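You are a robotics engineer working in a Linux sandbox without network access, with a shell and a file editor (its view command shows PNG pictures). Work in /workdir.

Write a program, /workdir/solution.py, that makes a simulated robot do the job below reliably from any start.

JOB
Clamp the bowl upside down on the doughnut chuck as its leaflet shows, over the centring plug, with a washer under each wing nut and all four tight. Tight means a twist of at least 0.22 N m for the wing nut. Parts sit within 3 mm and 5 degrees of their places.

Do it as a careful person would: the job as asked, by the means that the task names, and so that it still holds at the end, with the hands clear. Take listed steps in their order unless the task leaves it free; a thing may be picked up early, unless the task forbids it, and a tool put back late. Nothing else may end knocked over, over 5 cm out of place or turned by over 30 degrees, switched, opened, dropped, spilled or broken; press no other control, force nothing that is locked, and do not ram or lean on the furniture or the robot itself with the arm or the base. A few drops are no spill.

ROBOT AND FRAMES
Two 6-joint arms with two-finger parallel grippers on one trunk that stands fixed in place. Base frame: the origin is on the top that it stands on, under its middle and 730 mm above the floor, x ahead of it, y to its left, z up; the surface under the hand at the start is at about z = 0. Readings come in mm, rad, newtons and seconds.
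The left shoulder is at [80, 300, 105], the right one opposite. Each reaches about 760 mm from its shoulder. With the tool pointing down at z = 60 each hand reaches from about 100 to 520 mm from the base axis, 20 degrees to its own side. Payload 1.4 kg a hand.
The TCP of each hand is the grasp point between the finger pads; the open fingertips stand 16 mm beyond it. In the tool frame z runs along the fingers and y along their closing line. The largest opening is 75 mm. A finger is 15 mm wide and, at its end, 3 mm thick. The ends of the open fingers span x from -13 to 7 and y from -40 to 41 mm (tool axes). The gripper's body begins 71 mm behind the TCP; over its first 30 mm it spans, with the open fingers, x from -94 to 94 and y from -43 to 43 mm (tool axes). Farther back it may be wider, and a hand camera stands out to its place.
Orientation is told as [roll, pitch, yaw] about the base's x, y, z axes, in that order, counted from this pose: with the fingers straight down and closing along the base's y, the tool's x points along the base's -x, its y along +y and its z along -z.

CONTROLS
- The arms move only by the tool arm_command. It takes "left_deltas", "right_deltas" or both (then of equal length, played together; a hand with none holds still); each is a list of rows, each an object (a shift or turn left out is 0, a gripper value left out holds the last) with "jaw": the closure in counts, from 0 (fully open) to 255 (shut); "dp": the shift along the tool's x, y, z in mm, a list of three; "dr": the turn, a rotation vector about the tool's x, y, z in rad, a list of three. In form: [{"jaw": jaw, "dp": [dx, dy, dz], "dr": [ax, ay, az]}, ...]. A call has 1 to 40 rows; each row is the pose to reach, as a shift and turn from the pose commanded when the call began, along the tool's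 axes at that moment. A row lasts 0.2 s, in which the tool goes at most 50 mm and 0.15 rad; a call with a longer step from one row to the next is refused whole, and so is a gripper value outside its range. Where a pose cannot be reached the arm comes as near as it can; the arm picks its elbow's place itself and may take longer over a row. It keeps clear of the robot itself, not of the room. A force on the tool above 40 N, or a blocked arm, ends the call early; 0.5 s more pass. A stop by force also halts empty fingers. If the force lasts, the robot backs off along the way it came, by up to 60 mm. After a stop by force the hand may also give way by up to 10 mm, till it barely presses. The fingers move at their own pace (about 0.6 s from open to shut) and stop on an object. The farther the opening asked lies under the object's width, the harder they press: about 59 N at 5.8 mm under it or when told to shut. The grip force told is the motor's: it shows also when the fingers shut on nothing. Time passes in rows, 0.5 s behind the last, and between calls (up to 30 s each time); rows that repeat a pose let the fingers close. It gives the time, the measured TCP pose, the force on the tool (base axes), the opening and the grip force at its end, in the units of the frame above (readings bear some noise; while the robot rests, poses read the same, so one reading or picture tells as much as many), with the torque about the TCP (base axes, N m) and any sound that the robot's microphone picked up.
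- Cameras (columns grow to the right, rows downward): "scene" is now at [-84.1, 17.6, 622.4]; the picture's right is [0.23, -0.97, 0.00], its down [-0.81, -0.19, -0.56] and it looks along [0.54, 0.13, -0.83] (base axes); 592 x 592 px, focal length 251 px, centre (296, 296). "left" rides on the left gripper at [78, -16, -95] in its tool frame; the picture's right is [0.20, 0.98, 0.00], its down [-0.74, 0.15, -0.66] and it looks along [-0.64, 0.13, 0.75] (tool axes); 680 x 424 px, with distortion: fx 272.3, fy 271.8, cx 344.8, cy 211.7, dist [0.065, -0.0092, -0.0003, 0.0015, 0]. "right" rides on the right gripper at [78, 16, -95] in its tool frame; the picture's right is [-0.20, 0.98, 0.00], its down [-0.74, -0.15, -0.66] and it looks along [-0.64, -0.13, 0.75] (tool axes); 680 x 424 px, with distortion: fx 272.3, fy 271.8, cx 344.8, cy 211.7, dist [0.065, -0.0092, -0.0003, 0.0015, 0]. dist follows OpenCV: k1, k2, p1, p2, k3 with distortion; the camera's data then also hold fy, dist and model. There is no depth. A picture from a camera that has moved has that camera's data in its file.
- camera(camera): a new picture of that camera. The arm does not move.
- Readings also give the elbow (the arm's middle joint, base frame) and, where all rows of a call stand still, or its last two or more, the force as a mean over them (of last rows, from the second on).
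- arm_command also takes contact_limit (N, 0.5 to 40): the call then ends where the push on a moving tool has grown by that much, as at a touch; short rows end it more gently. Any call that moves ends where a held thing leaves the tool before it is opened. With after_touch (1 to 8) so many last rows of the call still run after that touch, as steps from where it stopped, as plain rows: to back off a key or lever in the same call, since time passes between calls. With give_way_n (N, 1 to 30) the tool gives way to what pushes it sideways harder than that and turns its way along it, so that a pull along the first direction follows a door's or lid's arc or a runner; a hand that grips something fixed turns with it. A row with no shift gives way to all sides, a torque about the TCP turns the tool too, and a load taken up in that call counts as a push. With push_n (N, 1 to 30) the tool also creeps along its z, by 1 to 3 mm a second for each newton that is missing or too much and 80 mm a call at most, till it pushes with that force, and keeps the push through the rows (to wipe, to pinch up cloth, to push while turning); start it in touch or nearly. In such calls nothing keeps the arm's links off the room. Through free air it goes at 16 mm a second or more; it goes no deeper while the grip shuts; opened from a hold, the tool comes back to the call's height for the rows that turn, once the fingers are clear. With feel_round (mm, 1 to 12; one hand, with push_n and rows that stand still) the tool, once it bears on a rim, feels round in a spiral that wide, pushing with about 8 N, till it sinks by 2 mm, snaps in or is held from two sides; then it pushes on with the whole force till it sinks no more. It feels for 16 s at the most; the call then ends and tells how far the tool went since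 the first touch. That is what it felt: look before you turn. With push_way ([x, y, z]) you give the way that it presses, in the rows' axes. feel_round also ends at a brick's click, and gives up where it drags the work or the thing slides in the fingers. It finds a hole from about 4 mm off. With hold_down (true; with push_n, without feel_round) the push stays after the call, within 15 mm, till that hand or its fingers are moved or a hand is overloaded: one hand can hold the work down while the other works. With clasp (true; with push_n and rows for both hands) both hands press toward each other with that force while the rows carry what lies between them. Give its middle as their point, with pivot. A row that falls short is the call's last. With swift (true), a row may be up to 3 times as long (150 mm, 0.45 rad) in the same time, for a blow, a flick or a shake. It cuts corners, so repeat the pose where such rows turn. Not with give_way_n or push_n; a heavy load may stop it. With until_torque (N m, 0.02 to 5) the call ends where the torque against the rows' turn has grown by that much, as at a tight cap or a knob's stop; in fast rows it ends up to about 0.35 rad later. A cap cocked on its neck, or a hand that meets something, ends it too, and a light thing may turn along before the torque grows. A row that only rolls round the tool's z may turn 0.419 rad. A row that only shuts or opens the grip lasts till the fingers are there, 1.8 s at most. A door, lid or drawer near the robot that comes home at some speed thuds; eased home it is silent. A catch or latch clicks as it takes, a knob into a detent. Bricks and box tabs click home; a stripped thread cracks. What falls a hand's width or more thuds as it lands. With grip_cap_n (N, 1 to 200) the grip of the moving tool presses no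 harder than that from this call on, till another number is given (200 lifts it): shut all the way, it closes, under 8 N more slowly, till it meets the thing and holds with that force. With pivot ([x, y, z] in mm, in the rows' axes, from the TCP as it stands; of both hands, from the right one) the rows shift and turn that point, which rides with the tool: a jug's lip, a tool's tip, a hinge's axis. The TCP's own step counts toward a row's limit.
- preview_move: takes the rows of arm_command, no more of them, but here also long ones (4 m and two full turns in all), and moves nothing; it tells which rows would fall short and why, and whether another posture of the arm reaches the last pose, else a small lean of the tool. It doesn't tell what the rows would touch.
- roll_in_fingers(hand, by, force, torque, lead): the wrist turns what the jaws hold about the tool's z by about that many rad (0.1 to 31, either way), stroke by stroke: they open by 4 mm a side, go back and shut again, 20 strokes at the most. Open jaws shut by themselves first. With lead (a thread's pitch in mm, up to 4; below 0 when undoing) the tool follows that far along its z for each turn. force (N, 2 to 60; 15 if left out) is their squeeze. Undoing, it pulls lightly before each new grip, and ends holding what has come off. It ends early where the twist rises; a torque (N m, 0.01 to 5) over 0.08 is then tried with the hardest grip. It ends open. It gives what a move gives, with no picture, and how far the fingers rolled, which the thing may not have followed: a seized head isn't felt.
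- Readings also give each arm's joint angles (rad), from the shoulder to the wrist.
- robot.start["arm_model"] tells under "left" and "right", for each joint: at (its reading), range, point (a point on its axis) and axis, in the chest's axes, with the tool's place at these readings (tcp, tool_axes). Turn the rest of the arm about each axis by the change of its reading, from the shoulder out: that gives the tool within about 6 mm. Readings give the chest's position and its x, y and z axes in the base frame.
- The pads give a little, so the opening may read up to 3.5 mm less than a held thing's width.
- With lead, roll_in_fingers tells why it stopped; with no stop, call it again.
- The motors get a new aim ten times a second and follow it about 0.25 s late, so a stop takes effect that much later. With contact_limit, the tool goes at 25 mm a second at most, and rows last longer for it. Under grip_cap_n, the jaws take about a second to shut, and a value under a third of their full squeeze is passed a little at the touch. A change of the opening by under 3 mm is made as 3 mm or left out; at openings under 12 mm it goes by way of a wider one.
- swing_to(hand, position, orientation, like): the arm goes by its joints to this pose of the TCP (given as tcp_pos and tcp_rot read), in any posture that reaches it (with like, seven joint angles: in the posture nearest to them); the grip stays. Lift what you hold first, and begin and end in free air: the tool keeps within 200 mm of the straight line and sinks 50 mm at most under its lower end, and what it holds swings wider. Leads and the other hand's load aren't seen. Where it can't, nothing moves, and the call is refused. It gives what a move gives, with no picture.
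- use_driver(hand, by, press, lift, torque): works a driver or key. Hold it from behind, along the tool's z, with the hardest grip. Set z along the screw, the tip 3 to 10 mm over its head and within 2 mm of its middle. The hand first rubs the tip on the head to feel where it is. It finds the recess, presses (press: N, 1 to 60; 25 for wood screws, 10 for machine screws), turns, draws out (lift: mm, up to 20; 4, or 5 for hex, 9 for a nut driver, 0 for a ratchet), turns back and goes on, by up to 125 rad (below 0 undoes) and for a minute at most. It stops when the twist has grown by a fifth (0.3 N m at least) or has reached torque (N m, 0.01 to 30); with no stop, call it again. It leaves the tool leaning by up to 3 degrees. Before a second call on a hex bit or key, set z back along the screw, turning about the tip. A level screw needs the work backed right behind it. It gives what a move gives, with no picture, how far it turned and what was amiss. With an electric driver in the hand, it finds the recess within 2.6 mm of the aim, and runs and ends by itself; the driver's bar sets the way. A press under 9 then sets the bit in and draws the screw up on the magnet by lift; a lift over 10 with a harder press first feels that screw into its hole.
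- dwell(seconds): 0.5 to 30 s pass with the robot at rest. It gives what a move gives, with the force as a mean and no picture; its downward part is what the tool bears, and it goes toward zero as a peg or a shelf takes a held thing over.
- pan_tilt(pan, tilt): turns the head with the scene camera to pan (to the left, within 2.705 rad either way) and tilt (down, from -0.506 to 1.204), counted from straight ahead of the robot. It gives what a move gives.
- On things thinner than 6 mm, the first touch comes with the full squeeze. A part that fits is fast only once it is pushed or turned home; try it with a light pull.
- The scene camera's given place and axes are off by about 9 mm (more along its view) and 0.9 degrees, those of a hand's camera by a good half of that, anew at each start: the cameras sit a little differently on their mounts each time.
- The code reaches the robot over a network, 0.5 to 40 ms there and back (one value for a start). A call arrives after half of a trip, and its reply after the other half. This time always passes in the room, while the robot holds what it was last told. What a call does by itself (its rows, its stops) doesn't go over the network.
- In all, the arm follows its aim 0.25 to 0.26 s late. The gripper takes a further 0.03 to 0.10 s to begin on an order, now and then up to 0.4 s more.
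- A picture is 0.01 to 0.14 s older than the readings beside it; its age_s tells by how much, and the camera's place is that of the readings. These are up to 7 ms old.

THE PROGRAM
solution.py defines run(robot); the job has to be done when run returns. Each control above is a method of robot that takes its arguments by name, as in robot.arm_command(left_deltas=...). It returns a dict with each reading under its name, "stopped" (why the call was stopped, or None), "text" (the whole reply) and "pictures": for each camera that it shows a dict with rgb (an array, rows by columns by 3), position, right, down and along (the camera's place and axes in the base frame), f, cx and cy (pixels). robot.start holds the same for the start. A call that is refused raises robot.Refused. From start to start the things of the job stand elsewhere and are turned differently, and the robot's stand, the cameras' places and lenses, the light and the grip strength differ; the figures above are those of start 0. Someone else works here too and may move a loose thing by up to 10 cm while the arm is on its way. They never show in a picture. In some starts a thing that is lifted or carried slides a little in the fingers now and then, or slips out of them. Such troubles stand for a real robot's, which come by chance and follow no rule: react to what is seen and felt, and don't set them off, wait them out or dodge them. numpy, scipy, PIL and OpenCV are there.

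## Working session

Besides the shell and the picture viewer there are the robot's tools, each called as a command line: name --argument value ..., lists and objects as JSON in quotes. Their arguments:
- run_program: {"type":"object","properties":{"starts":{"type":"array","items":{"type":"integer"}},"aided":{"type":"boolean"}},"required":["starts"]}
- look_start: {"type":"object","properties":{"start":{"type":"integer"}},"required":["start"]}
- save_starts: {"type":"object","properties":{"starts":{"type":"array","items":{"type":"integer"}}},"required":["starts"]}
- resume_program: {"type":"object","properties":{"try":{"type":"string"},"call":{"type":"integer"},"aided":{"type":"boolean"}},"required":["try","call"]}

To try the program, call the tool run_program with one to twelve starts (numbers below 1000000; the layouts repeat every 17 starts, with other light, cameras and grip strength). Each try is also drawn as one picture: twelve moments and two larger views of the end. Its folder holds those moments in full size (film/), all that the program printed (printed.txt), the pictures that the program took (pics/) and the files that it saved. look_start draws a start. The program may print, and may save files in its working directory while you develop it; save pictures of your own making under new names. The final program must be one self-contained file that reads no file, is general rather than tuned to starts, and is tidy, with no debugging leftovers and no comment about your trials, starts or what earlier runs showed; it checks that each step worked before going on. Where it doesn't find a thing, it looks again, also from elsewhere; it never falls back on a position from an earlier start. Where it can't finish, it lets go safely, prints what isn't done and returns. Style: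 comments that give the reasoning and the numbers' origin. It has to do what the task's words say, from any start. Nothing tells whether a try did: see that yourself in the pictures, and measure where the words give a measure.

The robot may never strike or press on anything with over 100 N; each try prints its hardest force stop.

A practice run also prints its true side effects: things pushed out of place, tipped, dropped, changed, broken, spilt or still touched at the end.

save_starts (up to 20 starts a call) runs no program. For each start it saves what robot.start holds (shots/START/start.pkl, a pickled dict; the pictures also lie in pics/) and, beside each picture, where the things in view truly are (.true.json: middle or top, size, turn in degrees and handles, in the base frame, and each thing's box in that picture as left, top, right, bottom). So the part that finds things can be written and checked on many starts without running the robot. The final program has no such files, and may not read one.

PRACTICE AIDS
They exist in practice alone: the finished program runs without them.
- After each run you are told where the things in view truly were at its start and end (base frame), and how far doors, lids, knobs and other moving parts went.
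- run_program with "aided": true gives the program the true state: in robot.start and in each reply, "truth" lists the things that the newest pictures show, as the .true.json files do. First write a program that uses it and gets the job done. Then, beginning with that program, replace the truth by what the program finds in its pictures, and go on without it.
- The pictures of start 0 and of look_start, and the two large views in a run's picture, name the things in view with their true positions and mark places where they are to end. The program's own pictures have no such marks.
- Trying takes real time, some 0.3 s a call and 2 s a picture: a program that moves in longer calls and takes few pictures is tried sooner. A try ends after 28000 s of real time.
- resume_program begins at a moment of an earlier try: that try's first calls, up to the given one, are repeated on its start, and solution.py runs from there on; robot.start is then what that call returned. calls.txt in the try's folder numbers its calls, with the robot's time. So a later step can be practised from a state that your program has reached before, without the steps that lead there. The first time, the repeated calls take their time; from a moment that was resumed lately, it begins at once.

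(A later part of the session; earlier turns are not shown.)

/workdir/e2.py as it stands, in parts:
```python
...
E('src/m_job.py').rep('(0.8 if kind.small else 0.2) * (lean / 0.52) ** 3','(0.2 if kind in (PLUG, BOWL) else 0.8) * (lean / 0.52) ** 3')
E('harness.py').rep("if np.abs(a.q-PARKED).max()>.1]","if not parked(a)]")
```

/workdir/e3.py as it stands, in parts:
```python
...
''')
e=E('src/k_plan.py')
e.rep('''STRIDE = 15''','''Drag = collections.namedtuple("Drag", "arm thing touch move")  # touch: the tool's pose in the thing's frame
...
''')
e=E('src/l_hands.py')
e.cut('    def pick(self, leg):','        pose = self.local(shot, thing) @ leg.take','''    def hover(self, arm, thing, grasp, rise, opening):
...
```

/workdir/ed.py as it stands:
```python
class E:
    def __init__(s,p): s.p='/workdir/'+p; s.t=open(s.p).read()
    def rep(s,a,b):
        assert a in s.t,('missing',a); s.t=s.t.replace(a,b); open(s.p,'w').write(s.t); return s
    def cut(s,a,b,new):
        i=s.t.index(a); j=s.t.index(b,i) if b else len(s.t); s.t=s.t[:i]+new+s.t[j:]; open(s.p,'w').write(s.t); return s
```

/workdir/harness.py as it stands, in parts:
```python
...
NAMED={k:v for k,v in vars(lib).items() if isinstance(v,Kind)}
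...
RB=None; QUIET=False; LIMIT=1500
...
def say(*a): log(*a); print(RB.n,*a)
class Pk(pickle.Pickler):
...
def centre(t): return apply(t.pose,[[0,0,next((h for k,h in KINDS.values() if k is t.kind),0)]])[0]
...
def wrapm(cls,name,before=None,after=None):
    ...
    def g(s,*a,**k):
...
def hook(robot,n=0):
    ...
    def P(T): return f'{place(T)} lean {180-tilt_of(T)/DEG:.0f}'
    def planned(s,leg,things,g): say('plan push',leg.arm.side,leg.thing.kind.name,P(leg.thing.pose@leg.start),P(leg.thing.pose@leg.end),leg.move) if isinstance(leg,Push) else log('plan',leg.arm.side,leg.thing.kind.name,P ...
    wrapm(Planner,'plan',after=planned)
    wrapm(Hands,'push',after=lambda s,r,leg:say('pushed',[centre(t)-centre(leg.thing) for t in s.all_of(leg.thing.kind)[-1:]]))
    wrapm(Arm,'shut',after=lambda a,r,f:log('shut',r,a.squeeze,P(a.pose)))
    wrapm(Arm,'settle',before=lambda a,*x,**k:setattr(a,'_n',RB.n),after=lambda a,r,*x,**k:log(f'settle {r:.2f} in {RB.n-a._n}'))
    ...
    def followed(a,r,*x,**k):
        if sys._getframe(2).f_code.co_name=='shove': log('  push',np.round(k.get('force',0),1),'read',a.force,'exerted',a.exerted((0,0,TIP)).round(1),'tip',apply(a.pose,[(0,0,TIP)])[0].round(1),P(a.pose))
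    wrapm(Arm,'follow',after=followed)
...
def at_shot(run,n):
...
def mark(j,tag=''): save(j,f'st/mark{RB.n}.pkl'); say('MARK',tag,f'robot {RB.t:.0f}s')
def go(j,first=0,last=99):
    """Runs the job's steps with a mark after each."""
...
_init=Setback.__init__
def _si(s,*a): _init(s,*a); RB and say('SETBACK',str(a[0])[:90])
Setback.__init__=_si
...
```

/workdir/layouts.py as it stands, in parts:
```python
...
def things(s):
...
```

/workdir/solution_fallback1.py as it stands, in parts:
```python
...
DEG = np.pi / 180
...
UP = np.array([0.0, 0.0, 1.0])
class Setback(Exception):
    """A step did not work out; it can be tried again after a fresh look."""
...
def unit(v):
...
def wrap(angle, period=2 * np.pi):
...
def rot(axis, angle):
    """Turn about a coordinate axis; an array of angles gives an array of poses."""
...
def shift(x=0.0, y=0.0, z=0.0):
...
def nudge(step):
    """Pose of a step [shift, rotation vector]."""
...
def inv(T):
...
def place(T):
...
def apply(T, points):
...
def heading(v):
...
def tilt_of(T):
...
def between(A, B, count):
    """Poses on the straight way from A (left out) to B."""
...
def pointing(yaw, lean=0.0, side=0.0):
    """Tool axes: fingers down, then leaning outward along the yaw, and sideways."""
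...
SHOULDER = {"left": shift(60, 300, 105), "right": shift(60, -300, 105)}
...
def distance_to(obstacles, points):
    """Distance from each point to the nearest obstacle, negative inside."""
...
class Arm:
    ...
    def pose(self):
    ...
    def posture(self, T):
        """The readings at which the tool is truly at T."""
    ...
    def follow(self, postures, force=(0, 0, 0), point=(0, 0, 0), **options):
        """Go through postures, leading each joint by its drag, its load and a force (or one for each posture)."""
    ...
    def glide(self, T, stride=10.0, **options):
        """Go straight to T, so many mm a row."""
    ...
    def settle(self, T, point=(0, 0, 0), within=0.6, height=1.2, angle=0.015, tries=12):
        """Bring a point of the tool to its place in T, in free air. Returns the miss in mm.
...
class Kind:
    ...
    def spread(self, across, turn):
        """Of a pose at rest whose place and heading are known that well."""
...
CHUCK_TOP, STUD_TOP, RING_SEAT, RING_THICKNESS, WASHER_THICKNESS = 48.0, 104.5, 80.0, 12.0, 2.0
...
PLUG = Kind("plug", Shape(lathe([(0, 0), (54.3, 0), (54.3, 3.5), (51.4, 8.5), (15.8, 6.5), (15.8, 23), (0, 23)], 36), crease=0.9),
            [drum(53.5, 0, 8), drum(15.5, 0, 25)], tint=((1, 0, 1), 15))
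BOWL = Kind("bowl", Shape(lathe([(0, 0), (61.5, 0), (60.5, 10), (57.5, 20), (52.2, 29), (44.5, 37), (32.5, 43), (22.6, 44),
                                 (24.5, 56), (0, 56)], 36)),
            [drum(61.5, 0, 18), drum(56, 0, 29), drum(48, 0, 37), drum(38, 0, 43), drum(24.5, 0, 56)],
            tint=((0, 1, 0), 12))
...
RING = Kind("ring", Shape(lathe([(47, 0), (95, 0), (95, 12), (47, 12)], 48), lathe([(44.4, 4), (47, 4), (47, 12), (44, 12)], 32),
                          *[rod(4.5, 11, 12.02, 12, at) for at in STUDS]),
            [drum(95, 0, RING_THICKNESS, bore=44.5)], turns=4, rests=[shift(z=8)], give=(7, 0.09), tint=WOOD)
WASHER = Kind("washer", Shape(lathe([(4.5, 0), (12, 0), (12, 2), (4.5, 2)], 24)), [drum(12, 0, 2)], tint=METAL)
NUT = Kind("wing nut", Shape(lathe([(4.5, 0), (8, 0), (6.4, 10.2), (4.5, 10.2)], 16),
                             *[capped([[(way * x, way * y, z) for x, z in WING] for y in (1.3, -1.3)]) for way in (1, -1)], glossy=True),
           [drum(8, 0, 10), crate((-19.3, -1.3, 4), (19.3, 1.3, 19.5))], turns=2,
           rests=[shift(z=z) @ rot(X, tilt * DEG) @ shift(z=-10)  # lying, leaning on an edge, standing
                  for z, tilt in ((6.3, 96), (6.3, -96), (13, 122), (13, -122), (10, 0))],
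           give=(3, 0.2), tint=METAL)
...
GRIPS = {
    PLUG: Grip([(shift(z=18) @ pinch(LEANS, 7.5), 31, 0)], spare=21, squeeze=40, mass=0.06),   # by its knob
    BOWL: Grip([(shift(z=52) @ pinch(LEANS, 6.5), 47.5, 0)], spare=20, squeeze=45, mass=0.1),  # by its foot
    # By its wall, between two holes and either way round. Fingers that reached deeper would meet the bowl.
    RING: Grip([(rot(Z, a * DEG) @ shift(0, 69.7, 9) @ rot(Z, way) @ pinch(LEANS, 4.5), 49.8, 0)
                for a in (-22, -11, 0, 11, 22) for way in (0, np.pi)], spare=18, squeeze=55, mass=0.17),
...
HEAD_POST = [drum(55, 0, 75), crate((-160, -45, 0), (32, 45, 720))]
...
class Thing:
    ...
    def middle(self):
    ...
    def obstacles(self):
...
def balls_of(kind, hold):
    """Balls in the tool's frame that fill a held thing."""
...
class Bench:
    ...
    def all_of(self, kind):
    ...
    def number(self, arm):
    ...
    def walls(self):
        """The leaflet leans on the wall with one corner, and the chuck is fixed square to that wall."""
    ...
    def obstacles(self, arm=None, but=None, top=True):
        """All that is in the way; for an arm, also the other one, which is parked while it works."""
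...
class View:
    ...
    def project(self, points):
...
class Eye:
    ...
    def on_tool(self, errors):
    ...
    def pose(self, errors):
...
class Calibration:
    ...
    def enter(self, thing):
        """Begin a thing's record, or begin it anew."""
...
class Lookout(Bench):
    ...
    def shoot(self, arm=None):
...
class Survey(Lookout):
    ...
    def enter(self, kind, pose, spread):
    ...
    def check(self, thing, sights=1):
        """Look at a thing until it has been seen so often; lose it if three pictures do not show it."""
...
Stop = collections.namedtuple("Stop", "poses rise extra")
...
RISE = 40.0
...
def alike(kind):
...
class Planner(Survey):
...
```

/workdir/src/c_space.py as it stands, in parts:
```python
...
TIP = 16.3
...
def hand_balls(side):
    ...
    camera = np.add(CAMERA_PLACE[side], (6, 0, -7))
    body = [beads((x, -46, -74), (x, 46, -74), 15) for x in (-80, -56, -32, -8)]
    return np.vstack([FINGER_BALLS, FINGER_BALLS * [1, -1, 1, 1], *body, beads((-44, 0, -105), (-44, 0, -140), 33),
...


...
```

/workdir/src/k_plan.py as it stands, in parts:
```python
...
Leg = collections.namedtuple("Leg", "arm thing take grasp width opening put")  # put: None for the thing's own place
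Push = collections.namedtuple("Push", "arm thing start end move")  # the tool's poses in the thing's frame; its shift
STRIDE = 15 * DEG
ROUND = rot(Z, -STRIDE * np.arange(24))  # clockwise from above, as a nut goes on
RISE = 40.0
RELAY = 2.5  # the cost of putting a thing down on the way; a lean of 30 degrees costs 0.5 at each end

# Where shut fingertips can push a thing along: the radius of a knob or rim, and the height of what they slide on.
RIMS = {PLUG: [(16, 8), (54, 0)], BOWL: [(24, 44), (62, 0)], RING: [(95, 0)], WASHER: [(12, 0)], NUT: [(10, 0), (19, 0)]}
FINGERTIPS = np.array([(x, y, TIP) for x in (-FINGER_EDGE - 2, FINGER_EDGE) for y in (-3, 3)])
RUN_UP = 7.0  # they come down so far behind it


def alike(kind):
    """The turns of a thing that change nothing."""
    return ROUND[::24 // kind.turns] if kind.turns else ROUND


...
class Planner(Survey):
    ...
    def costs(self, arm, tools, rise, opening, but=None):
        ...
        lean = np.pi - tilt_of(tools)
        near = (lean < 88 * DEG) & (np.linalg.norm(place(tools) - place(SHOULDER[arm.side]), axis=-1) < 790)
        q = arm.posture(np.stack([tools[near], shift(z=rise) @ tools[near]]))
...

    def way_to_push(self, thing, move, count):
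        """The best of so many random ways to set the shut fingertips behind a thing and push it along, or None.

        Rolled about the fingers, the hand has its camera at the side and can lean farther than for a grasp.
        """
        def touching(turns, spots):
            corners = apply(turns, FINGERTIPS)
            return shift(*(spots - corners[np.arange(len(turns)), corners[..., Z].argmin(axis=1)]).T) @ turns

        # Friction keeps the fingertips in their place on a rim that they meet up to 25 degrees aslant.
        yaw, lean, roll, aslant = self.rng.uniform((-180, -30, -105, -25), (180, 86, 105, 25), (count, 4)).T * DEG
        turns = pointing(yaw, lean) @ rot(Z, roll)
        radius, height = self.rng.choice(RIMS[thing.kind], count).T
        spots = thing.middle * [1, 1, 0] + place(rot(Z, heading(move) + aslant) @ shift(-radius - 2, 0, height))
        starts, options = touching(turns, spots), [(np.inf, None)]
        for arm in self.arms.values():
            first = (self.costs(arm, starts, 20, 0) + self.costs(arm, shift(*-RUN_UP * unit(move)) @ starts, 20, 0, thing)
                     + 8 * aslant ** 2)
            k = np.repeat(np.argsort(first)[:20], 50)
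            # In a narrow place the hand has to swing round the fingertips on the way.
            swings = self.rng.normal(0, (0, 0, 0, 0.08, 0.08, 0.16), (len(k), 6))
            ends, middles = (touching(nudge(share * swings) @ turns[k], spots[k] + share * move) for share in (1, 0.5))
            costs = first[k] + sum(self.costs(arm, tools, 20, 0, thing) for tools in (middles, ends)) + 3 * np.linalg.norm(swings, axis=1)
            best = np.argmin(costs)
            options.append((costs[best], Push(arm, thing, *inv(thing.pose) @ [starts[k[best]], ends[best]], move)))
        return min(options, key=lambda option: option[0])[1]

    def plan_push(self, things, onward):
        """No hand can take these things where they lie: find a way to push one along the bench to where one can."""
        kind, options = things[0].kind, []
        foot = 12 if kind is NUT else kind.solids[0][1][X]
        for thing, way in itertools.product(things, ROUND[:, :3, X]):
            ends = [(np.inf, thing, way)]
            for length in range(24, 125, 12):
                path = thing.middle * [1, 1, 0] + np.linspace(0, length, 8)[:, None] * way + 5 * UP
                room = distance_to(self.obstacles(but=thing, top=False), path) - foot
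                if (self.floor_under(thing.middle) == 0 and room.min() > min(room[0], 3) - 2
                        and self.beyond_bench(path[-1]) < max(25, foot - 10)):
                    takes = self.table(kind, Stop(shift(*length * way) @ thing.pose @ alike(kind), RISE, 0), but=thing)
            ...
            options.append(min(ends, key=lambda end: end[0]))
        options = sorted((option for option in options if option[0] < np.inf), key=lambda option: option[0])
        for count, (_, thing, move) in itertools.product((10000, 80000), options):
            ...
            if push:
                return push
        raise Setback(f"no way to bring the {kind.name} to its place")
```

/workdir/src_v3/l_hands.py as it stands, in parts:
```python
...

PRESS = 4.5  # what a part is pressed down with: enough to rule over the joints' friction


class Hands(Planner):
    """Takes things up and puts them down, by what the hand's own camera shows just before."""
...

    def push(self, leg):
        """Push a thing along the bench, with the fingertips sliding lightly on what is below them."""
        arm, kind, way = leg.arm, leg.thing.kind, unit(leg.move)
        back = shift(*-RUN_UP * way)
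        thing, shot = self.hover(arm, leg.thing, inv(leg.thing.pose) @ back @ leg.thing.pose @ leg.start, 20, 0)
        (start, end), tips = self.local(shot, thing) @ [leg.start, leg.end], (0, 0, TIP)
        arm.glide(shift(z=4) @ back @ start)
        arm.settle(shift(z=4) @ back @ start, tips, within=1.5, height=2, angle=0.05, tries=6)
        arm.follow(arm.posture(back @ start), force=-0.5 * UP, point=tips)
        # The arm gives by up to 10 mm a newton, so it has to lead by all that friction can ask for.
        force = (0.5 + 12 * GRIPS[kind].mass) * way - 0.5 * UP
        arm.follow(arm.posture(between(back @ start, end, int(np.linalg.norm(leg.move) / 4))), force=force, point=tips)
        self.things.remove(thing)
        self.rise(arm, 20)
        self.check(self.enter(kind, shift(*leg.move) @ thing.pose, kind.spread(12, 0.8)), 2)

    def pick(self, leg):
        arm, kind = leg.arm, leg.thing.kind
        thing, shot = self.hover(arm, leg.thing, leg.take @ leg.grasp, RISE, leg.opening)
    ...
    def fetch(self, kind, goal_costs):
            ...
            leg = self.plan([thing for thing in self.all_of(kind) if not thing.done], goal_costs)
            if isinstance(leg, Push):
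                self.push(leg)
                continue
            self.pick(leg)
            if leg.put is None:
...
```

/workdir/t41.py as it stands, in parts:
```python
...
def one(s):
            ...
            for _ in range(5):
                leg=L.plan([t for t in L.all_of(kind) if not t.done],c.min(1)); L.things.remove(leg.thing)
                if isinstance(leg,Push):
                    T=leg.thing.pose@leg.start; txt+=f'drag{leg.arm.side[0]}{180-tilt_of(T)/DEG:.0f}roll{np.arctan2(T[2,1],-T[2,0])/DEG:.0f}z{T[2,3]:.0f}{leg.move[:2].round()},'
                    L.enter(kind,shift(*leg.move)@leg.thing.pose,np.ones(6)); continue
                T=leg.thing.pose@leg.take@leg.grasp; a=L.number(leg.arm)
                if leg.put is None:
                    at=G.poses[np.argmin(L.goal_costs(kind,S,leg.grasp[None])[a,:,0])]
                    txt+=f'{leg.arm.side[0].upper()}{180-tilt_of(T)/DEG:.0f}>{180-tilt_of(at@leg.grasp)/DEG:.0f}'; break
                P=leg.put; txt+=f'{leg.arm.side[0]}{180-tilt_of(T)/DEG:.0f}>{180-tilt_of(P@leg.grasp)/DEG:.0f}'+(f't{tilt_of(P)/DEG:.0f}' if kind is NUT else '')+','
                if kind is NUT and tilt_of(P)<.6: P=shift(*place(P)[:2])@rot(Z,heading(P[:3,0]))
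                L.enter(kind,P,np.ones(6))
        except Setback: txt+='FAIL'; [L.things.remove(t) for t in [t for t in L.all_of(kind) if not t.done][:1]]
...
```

```bash
cd /workdir && python3 - <<'E'
from harness import *
ims=[]
for n in (341,):
    j,arm,r=at_shot('061_start45',n); shot=j.shoot(arm); im=bgr(r.pic,2); T=inv(shot.eye.on_tool(arm.errors))
    for y in (-61,-43,43,61):
        for z in (-62,-71,-86):
            p=shot.view.project(apply(T,[(x,y,z) for x in np.linspace(6,-94,30)]))
            for u,v in p: cv2.circle(im,(int(u*2),int(v*2)),2,(0,255,0) if abs(y)<50 else (0,0,255),-1)
    ims.append(im[::-1,::-1]); print(arm.width)
cv2.imwrite('view/c.png',ims[0])
E
```

```text
0.0
```

View /workdir/view/c.png

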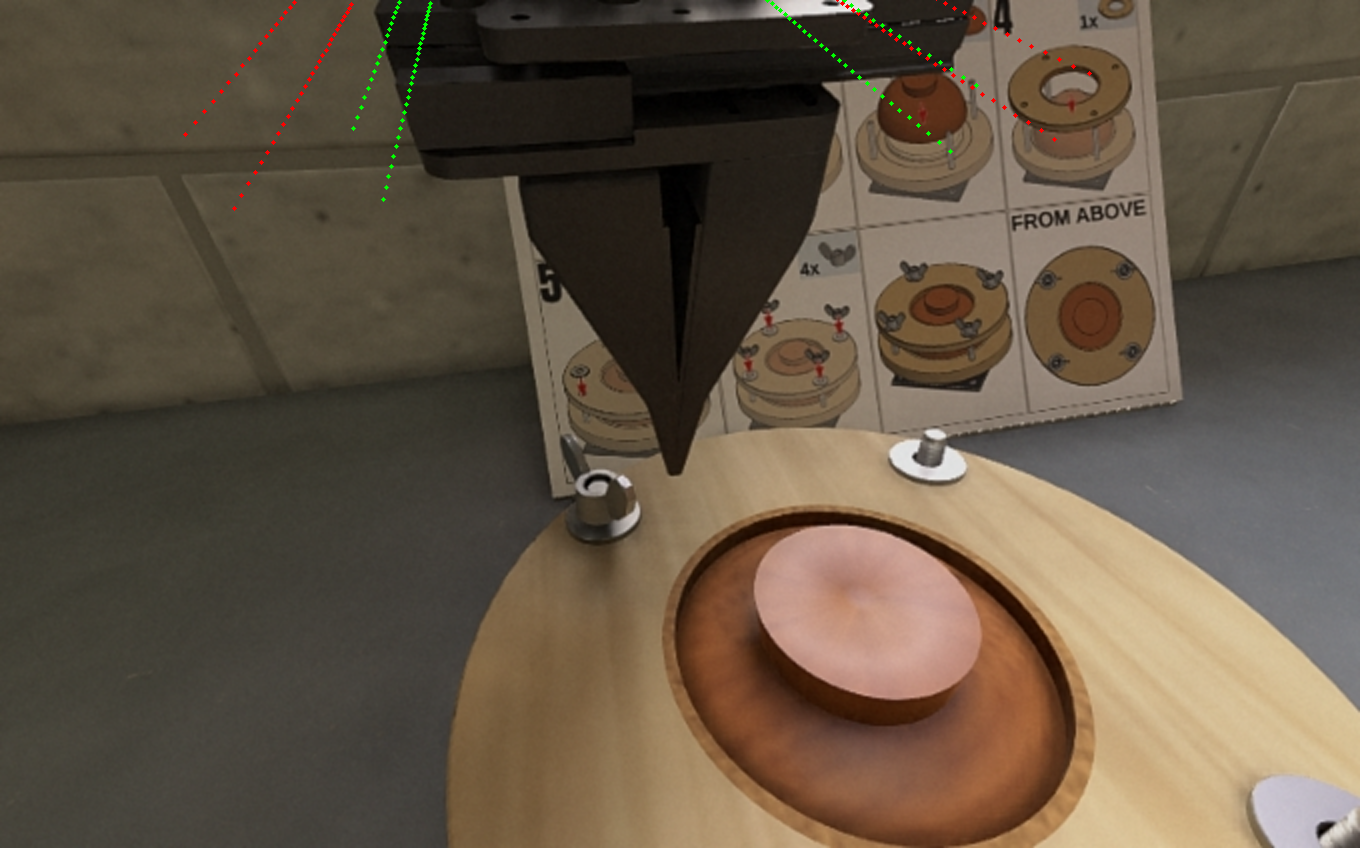

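```bash
cd /workdir && cp -r src src_v4 && python3 - <<'E'
from ed import E
E('src/c_space.py').rep("beads((x, -46, -74), (x, 46, -74), 15)","beads((x, -33, -74), (x, 33, -74), 15)")
e=E('src/k_plan.py')
e.rep('''Push = collections.namedtuple("Push", "arm thing start end move")  # the tool's poses in the thing's frame; its shift''',
'''# The tool's poses in the thing's frame (set down, in touch, at the end), the thing's shift, and the force downward.
Push = collections.namedtuple("Push", "arm thing poses move press")''')
e.cut('# Where shut fingertips can push','def alike','''# Where shut fingertips can push a thing along: the radius of a rim or knob, and the heights of its foot and top.
RIMS = {PLUG: [(15.8, 7, 23), (54, 0, 8)], BOWL: [(24.5, 43.5, 56), (61.5, 0, 15)], RING: [(95, 0, 12)],
        WASHER: [(12, 0, 2)], NUT: [(10, 0, 10), (19, 0, 10)]}
FINGERTIPS = np.array([(x, y, TIP) for x in (-FINGER_EDGE - 2, FINGER_EDGE) for y in (-3, 3)])
FINGER_ENDS = np.vstack([FINGER_BALLS[FINGER_BALLS[:, Z] > -20] * [1, way, 1, 1] for way in (1, -1)])
RUN_UP = 6.0     # they come down so far from it
FRICTION = 0.45  # of fingertips on wood and of wood on the bench


''')
e.cut('    def way_to_push','    def plan_push','''    def way_to_push(self, thing, move, count):
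        """The best of so many random ways to set the shut fingertips by a rim or knob and push along, with its cost.

        Rolled about the fingers, the hand has its camera at the side and can lean farther than for a grasp.
        Fingertips that stand on the bench keep their place on a rim only up to 25 degrees aslant. Pressed on
        the thing itself they nearly drag it by friction alone, and the knob beside them may be met at 60.
        """
        def standing(turns, spots):
            corners = apply(turns, FINGERTIPS)
            return shift(*(spots - corners[np.arange(len(turns)), corners[..., Z].argmin(axis=1)]).T) @ turns

        yaw, lean, roll, side = self.rng.uniform((-180, -30, -116, 100), (180, 86, 116, 260), (count, 4)).T * DEG
        turns, axis = pointing(yaw, lean) @ rot(Z, roll), thing.middle * [1, 1, 0]
        radius, foot, top = self.rng.choice(RIMS[thing.kind], count).T
        spots = axis + place(rot(Z, heading(move) + side) @ shift(radius + RUN_UP, 0, foot))
        # The hand is shifted until that part of the fingers touches which is nearest.
        ends = apply(standing(turns, spots), FINGER_ENDS[:, :3]) - axis
        over = np.maximum(ends[..., Z] - top[:, None], 0) / FINGER_ENDS[:, 3]
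        apart = np.where(over < 0.8, np.hypot(ends[..., X], ends[..., Y]) - FINGER_ENDS[:, 3] * np.sqrt(np.abs(1 - over ** 2)), 1e3)
        inward = -unit(ends[np.arange(count), apart.argmin(axis=1)] * [1, 1, 0])
        spots += (apart.min(axis=1) - radius)[:, None] * inward
        aslant = np.abs(wrap(heading(inward) - heading(move))) / np.where(foot > 0, 60 * DEG, 25 * DEG)
        good = (aslant < 1) & (np.linalg.norm((spots - axis)[:, :2], axis=1) < radius + 9)
        turns, spots, inward, aslant, foot = (values[good] for values in (turns, spots, inward, aslant, foot))
        downs, options = standing(turns, spots - RUN_UP * inward), []
        for arm in self.arms.values():
            first = self.costs(arm, downs, 20, 0) + self.costs(arm, standing(turns, spots), 20, 0, thing) + 3 * aslant ** 2
            k = np.repeat(np.argsort(first)[:20], 50)
            # In a narrow place the hand has to swing round the fingertips on the way.
            swings = self.rng.normal(0, (0, 0, 0, 0.08, 0.08, 0.16), (len(k), 6))
            ways = [standing(nudge(share * swings) @ turns[k], spots[k] + share * move) for share in (0, 0.5, 1)]
            costs = first[k] + sum(self.costs(arm, tools, 20, 0, thing) for tools in ways[1:]) + 3 * np.linalg.norm(swings, axis=1)
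            best = np.argmin(costs)
            poses = inv(thing.pose) @ [downs[k[best]], ways[0][best], ways[2][best]]
            options.append((costs[best], Push(arm, thing, poses, move, PRESS if foot[k[best]] else 0.5)))
        return min(options, key=lambda option: option[0])

''')
e.cut('        options = sorted((option for option','        raise Setback(f"no way to bring','''        for count in (5000, 50000):
            pushes = [(cost + effort, push) for cost, thing, move in options if cost < np.inf
                      for effort, push in [self.way_to_push(thing, move, count)] if effort < np.inf]
            if pushes:
                return min(pushes, key=lambda option: option[0])[1]
''')
e.rep('''RISE = 40.0
''','''RISE = 40.0
PRESS = 4.5  # what a part is pressed down with: enough to rule over the joints' friction
''')
e=E('src/l_hands.py')
e.rep('''PRESS = 4.5  # what a part is pressed down with: enough to rule over the joints' friction


''','')
e.cut('    def push(self, leg):','        self.things.remove(thing)\n        self.rise(arm, 20)','''    def push(self, leg):
        """Set the shut fingertips down beside a rim or knob, bring them into touch, and push the thing along."""
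        arm, kind, tips = leg.arm, leg.thing.kind, (0, 0, TIP)
        thing, shot = self.hover(arm, leg.thing, leg.poses[0], 20, 0)
        down, start, end = self.local(shot, thing) @ leg.poses
        arm.glide(shift(z=4) @ down)
        arm.settle(shift(z=4) @ down, tips, within=1.5, height=2, angle=0.05, tries=6)
        # The arm gives by up to 10 mm a newton, so it has to lead by all that friction can ask for.
        weight, inward, way = 9.81 * GRIPS[kind].mass, place(start - down) / RUN_UP, unit(leg.move)
        arm.follow(arm.posture(down), force=-0.5 * UP, point=tips)
        start, end = shift(*2 * inward) @ [start, end]
        arm.follow(arm.posture(between(down, start, 4)), force=FRICTION * (0.5 + weight) * inward - 0.5 * UP, point=tips)
        poses = np.concatenate([[start] * 5, between(start, end, int(np.linalg.norm(leg.move) / 3))])
        press = np.minimum(0.5 + np.arange(len(poses)), leg.press)[:, None]
        force = FRICTION * (weight * inward + press * way * np.clip(np.arange(len(poses)) / 4 - 1, 0, 1)[:, None]) - press * UP
        arm.follow(arm.posture(poses), force=force, point=tips)
''')
h=E('harness.py')
h.rep("P(leg.thing.pose@leg.start),P(leg.thing.pose@leg.end),leg.move)","*[P(T) for T in leg.thing.pose@leg.poses[1:]],leg.move,leg.press)")
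E('t41.py').rep("T=leg.thing.pose@leg.start;","T=leg.thing.pose@leg.poses[1]; inw=place(T-leg.thing.pose@leg.poses[0]); txt+=f'(asl{wrap(heading(inw)-heading(leg.move))/DEG:.0f} p{leg.press})';")
E
sed -n 1,8p src/l_hands.py; export OMP_NUM_THREADS=1 OPENBLAS_NUM_THREADS=1; python3 build.py; time timeout 560 python3 t41.py 17 32 25 2>&1 | cut -c1-420
```

```text
# ---------------------------------------------------------------- taking and putting

class Hands(Planner):
    """Takes things up and puts them down, by what the hand's own camera shows just before."""

    def local(self, shot, thing):
15 27s r32>33,L51>51 FAIL L41>46 | L50>57 L27>28 R46>46 R51>63 | [30]L33>63 [120]l44>35t16,L40>40 [120]r36>35t24,L46>46 [30]l6>5t96,R27>69
0 31s FAIL FAIL L39>46 | L32>33 L46>46 R50>63 L50>57 | [120]l36>35t24,L40>40 [120]r7>5t96,R35>61 [30]r5>5t96,R27>69 [30]l22>21t96,L35>61
8 39s R10>10 R18>18 L24>25 | L20>20 L12>12 L28>27 R46>46 | [150]l37>35t24,R17>18 [195]l27>45t24,R2>3 [195]l3>3t96,l34>46t16,R2>3 [150](asl2 p0.5)dragl22roll136z18[ 36. -62.],l33>46t16,R10>10
real	1m6.899s
user	1m36.715s
sys	0m0.549s
```

```bash
cd /workdir && cat > t53.py <<'E'
from t17 import *
def one(a):
    s,kind=a; kind=NAMED[kind]
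    L=world(s); L.__class__=Worker; C=L.chuck.pose; out=[]
    if kind is BOWL: L.things.remove(L.all_of(PLUG)[0]); L.enter(PLUG,C@shift(z=48),np.ones(6)).done=True
    t=L.all_of(kind)[0]; c=L.goal_costs(kind,(0,0,0)).min(1)
    out.append(f'{s} {kind.name} {t.middle.round()} goal {c.min(1).round(1)} others {[(u.kind.name[:4],u.middle[:2].round().tolist()) for u in L.things if np.linalg.norm(u.middle-t.middle)<330]}')
    foot=kind.solids[0][1][X]
    for way in ROUND[:,:3,X]:
        row=[]
        for length in range(24,125,12):
            path=t.middle*[1,1,0]+np.linspace(0,length,8)[:,None]*way+5*UP
            room=distance_to(L.obstacles(but=t,top=False),path)-foot
            takes=L.table(kind,Stop(shift(*length*way)@t.pose@alike(kind),RISE,0),but=t)
            ok=room.min()>min(room[0],3)-2; b=L.beyond_bench(path[-1])<max(25,foot-10)
            if np.isfinite(takes.min()): row.append(f"{length}{'' if ok else 'R'}{'' if b else 'B'}:{takes.min():.0f}"+(f'/{L.way_to_push(t,length*way,50000)[0]:.0f}' if ok and len(row)<3 else ''))
        if row: out.append(f'  {heading(way)/DEG:.0f} '+' '.join(row))
    print('\n'.join(out),flush=True)
if __name__=='__main__': Pool(2).map(one,[(17,'PLUG'),(17,'BOWL'),(32,'BOWL')],1)
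E
export OMP_NUM_THREADS=1 OPENBLAS_NUM_THREADS=1; time python3 t53.py | cut -c1-330
```

```text
17 bowl [768. 137.  28.] goal [3.3 4.3] others [('chuc', [635.0, 54.0]), ('bowl', [768.0, 137.0]), ('wing', [450.0, 121.0]), ('leaf', [760.0, 312.0]), ('plug', [635.0, 54.0])]
  -150 48R:3 60R:3
  -165 60R:3
  -180 72R:2 84R:2 96R:3 108R:2 120R:2
  165 36R:4 48R:3 60R:3 72R:2 84R:2 96R:2 108R:1 120R:1
  150 36R:3 48R:3 60R:2 72R:2 84R:2 96R:2 108R:1 120R:1
  135 36R:3 48R:3 60R:2 72R:2 84R:2 96R:2 108R:2 120R:2
  120 36:3/inf 48R:3 60R:3 72R:2 84R:2 96R:2
  105 48R:3 60R:3 72R:3 84R:3
32 bowl [795. 123.  28.] goal [3.2 4.3] others [('chuc', [634.0, 55.0]), ('bowl', [795.0, 123.0]), ('leaf', [760.0, 312.0]), ('plug', [634.0, 55.0])]
  -180 84R:2 96R:2
  165 96R:3 108R:2 120R:2
  150 60R:3 72R:3 84R:2 96R:2 108R:2 120R:2
  135 60:3/inf 72:3/inf 84R:2 96R:2 108R:2 120R:2
  120 72R:3 84R:3 96R:3 108R:2 120R:3
17 plug [ 771. -101.   12.] goal [2.9 inf] others [('chuc', [635.0, 54.0]), ('plug', [771.0, -101.0]), ('bowl', [768.0, 137.0])]
  -120 108B:2/inf 120B:2/inf
  -135 84:2/inf 96B:2/inf 108B:2/inf 120B:1
  -150 72:2/inf 84:2/inf 96:2/inf 108:1 120:1
  -165 72:2/inf 84:2/inf 96:2/inf 108:1 120:1
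  -180 72:2/inf 84:2/inf 96:2/inf 108:1 120:1
  165 84R:2 96R:2 108R:2 120R:2
real	0m7.052s
user	0m10.409s
sys	0m0.913s
```

```bash
cd /workdir && cat > t54.py <<'E'
from t17 import *
ims=[]
for s in (17,32):
    L=world(s); x,y=np.meshgrid(np.arange(950,450,-1.),np.arange(450,-200,-1.),indexing='ij'); im=np.full(x.shape+(3,),255,np.uint8)
    for z,c in ((3,200),(50,150),(100,60)):
        im[distance_to(L.obstacles(top=False),np.dstack([x,y,x*0+z]))<0]=c
    for T in SHOULDER.values():
        d=np.hypot(x-T[0,3],y-T[1,3])
        for r in (700,750): im[np.abs(d-r)<.7]=(0,0,255)
    ims.append(im)
pic=cv2.imread('shots/0/pics/000_scene.png'); 
tile(ims,2,'view/c.png')
E
python3 t54.py; ls runs/057_start32/st/*.jpg | head -30
```

```text
runs/057_start32/st/0008.jpg
runs/057_start32/st/0010.jpg
runs/057_start32/st/0012.jpg
runs/057_start32/st/0014.jpg
runs/057_start32/st/0016.jpg
runs/057_start32/st/0018.jpg
runs/057_start32/st/0020.jpg
runs/057_start32/st/0023.jpg
runs/057_start32/st/0025.jpg
runs/057_start32/st/0027.jpg
runs/057_start32/st/0029.jpg
runs/057_start32/st/0031.jpg
runs/057_start32/st/0033.jpg
runs/057_start32/st/0035.jpg
runs/057_start32/st/0036.jpg
runs/057_start32/st/0043.jpg
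runs/057_start32/st/0051.jpg
runs/057_start32/st/0057.jpg
runs/057_start32/st/0064.jpg
runs/057_start32/st/0070.jpg
runs/057_start32/st/0076.jpg
runs/057_start32/st/0082.jpg
runs/057_start32/st/0089.jpg
runs/057_start32/st/0096.jpg
runs/057_start32/st/0103.jpg
```

View /workdir/view/c.png

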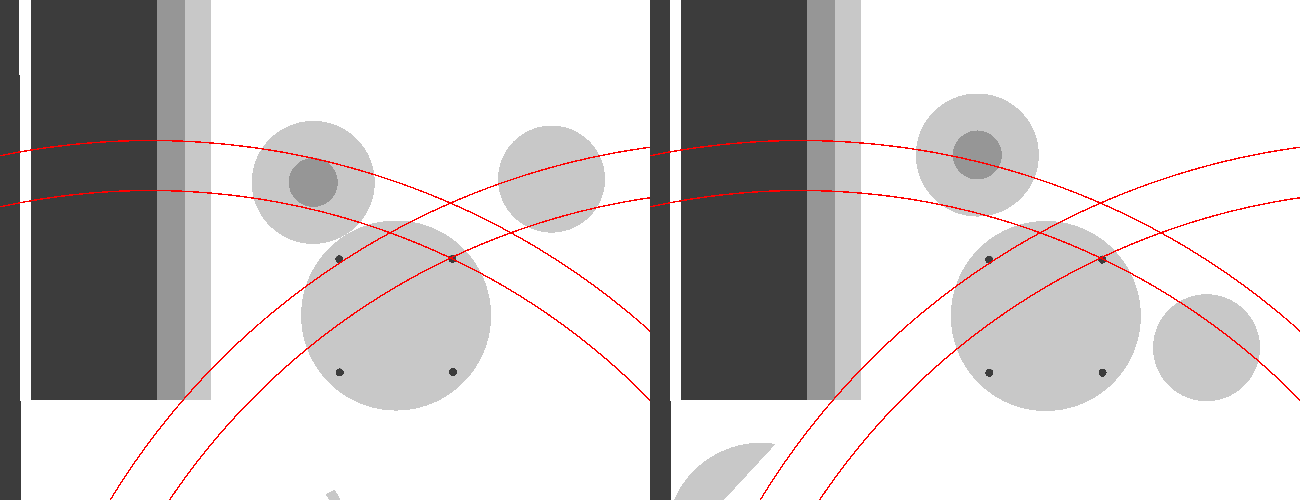

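```bash
cd /workdir && cp src_v4/k_plan.py src_v4/l_hands.py src/ && python3 - <<'E'
from ed import E
e=E('src/k_plan.py')
e.rep('''STRIDE = 15 * DEG
''','''Rake = collections.namedtuple("Rake", "kind move")
STRIDE = 15 * DEG
''')
e.rep('''RUN_UP = 7.0  # they come down so far behind it
''','''RUN_UP = 7.0  # they come down so far behind it
# What lies beyond the fingers' reach is raked in with the ring. Its edge comes down so far behind a knob's axis,
# and passes at this height, 3 mm over the knob's foot.
KNOBS = {PLUG: (16, 11), BOWL: (24.5, 47)}
RAKE_RUN_UP = 14.0
RING_EDGE = (95, 0, RING_THICKNESS)
''')
e.rep("near = (lean < 88 * DEG) &","near = (lean < np.where(tools[..., Z, 3] > 150, 120, 88) * DEG) &")
e.rep('''    def plan_push(self, things, onward):
        """No hand can take these things where they lie: find a way to push one along the bench to where one can."""
''','''    def ways_to_rake(self, leg, grasps=None):
        """Poses of the ring standing behind a knob, its top toward it and leaning over it, and their costs by arm, pose and grasp.

        Hanging from a level hand like a hoe, the ring reaches 50 mm farther than the fingers do, and the hand passes over the studs.
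        """
        thing, ring = self.all_of(leg.kind)[0], self.all_of(RING)
        radius, height = KNOBS[leg.kind]
        tilts = np.arange(0, 25, 6) * DEG
        starts = (shift(*thing.middle[:2], height) @ rot(Z, heading(leg.move)) @ shift(-radius - RAKE_RUN_UP)
                  @ rot(Y, np.pi / 2 + tilts) @ inv(shift(*RING_EDGE)))
        ends = shift(*leg.move + RAKE_RUN_UP * unit(leg.move)) @ starts
        balls = balls_of(RING, np.eye(4))
        obstacles = HEAD_POST + self.walls() + [o for other in self.things if other not in [thing, *ring] for o in other.obstacles()]
        room = (distance_to(obstacles, apply(np.linspace(starts, ends, 5), balls[:, :3])) - balls[:, 3]).min(axis=(0, 2))
        extra = np.repeat(np.where(room > 3, 20 / np.abs(room), np.inf), len(ROUND))
        starts, ends = ((poses[:, None] @ ROUND).reshape(-1, 4, 4) for poses in (starts, ends))
        return starts, sum(self.table(RING, Stop(poses, RISE, extra), grasps) for poses in (starts, ends)) / 2

    def plan_push(self, things, onward):
        """No hand can take these things where they lie: find a way to push one along the bench to where one can."""
''')
e.rep('''        for thing, way in itertools.product(things, ROUND[:, :3, X]):
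            ends = [(np.inf, thing, way)]
            for length in range(24, 125, 12):
''','''        fineness = 1 if kind.small else 2  # a large thing has less choice
        for thing, way in itertools.product(things, rot(Z, np.arange(0, 2 * np.pi, STRIDE / fineness))[:, :3, X]):
            ends = [(np.inf, thing, way)]
            for length in range(24, 125, 12 // fineness):
''')
e.rep('''                return push
''','''                return push
            if kind in KNOBS and self.ways_to_rake(Rake(kind, move))[1].min() < np.inf:
                return Rake(kind, move)
''')
e=E('src/l_hands.py')
e.rep('''    def pick(self, leg):
''','''    def rake(self, leg):
        """Take the ring, draw a thing nearer with it, and put the ring down again."""
        arm = self.fetch(RING, self.ways_to_rake(leg)[1].min(axis=1))
        self.look_in_hand(arm)
        poses, costs = self.ways_to_rake(leg, inv(arm.hold)[None])
        if np.isinf(costs[self.number(arm)]).all():
            raise Setback("the ring lies badly in the fingers")
        pose, thing, way = poses[np.argmin(costs[self.number(arm)])], self.all_of(leg.kind)[0], unit(leg.move)
        self.approach(arm, pose @ inv(arm.hold), RISE)
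        self.check_hold(arm)
        self.look_in_hand(arm)
        start = pose @ inv(arm.hold)
        edge = apply(inv(start), [place(pose) - RING_EDGE[X] * unit(UP - pose[Z, Z] * pose[:3, Z])])[0]
        arm.glide(start, stride=5)
        arm.settle(start, edge, within=2.5, height=2, angle=0.05, tries=6)
        end = shift(*leg.move + RAKE_RUN_UP * way) @ start
        arm.follow(arm.posture(between(start, end, int(np.linalg.norm(place(end - start)) / 4))),
                   force=5 * GRIPS[leg.kind].mass * way, point=edge)
        self.things.remove(thing)
        thing = self.enter(leg.kind, shift(*leg.move) @ thing.pose, leg.kind.spread(12, 0))
        arm.glide(shift(*-6 * way) @ end)
        self.rise(arm, RISE)
        self.set_aside(arm)
        self.check(thing, 2)

    def pick(self, leg):
''')
e.rep('''            if isinstance(leg, Push):
                self.push(leg)
                continue
''','''            if not isinstance(leg, Leg):
                (self.push if isinstance(leg, Push) else self.rake)(leg)
                continue
''')
h=E('harness.py')
h.rep("*[P(T) for T in leg.thing.pose@leg.poses[1:]],leg.move,leg.press)","P(leg.thing.pose@leg.start),P(leg.thing.pose@leg.end),leg.move)")
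h.rep("def planned(s,leg,things,g): say(","def planned(s,leg,things,g): say('plan rake',leg.kind.name,leg.move) if isinstance(leg,Rake) else say(")
h.rep("    wrapm(Arm,'shut'","    wrapm(Hands,'rake',before=lambda s,leg:setattr(s,'_c',centre(s.all_of(leg.kind)[0])),after=lambda s,r,leg:(say('raked',s._c,[centre(t)-s._c for t in s.all_of(leg.kind)]),mark(s,'raked')))\n    wrapm(Arm,'shut'")
t=E('t41.py')
t.rep("T=leg.thing.pose@leg.poses[1]; inw=place(T-leg.thing.pose@leg.poses[0]); txt+=f'(asl{wrap(heading(inw)-heading(leg.move))/DEG:.0f} p{leg.press})';","T=leg.thing.pose@leg.start;")
t.rep("c.min(1)); L.things.remove(leg.thing)\n","""c.min(1))
                if isinstance(leg,Rake):
                    txt+=f'rake{leg.move[:2].round()}('
                    for _ in range(4):
                        P,rc=L.ways_to_rake(leg); g=L.plan(L.all_of(RING),rc.min(1)); L.things.remove(g.thing); a=L.number(g.arm); txt+=f'{g.arm.side[0]}{180-tilt_of(g.thing.pose@g.take@g.grasp)/DEG:.0f}'
                        if g.put is None: break
                        L.enter(RING,g.put,np.ones(6)); txt+=f'{place(g.put)[:2].round()}'
                    P,rc=L.ways_to_rake(leg,g.grasp[None]); k=np.argmin(rc[a]); T=P[k]@g.grasp; txt+=f'>lean{180-tilt_of(T)/DEG:.0f} tilt{k//24*6} tcp{place(T).round()} q{g.arm.posture(T).round(2)} c{rc[a].min():.0f}),'
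                    L.enter(RING,shift(*L.free_spots(RING,1)[0]),np.ones(6)); txt+=f'{L.free_spots(RING,3)}'; t=L.all_of(kind)[0]; t.pose=shift(*leg.move)@t.pose; continue
                L.things.remove(leg.thing)
""")
E
export OMP_NUM_THREADS=1 OPENBLAS_NUM_THREADS=1; python3 build.py; time timeout 560 python3 t41.py 17 32 2>&1 | cut -c1-900
```

```text
15 27s r32>33,L51>51 rake[-47.  47.](l8>lean97 tilt6 tcp[797. 108. 209.] q[-0.25  1.26  0.6  -0.42  0.31  1.66] c7),[array([430., 100.,   0.]), array([370., 100.,   0.])]L62>63 L46>46 | L50>57 L27>28 R46>46 R51>63 | [30]L33>63 [120]l44>35t16,L40>40 [120]r36>35t24,L46>46 [30]l6>5t96,R27>69
0 35s rake[-116.  -31.](r15>lean85 tilt12 tcp[749. -48. 142.] q[ 0.28  1.13  0.76 -0.22 -0.16  0.54] c6),[array([ 290., -180.,    0.]), array([430., 260.,   0.]), array([ 290., -240.,    0.])]r40>40,L51>51 rake[-22.  29.](l40>lean93 tilt0 tcp[777. 106. 211.] q[-0.21  1.16  0.69 -0.29 -0.01 -1.51] c7),[array([ 290., -180.,    0.]), array([430., 260.,   0.]), array([ 290., -240.,    0.])]L62>63 L46>46 | L32>33 L46>46 R50>63 L50>57 | [120]l36>35t24,L40>40 [120]r7>5t96,R35>61 [30]r5>5t96,R27>69 [30]l22>21t96,L35>61
real	0m35.973s
user	1m2.291s
sys	0m0.240s
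```

```bash
cd /workdir && cat dev_nuts.py; python3 - <<'E'
from ed import E
h=E('harness.py')
h.rep("def _si(s,*a): _init(s,*a); RB and say('SETBACK',str(a[0])[:90])","NSET=[0,99]\ndef _si(s,*a):\n    _init(s,*a); RB and say('SETBACK',str(a[0])[:90]); NSET[0]+=1\n    if NSET[0]>NSET[1]: raise SystemError('too many setbacks')")
h.rep("if sys._getframe(2).f_code.co_name=='shove'","if sys._getframe(2).f_code.co_name in('shove','rake')")
E
cat > solution.py <<'E'
import sys; sys.path.insert(0,'/workdir')
from harness import *
import harness; harness.NSET[1]=7
def run(robot): go(Worker(hook(robot)))
E
cp solution.py dev_lim.py
```

```text
import sys; sys.path.insert(0,'/workdir')
from harness import *
def run(robot): go(Worker(hook(robot)))
```

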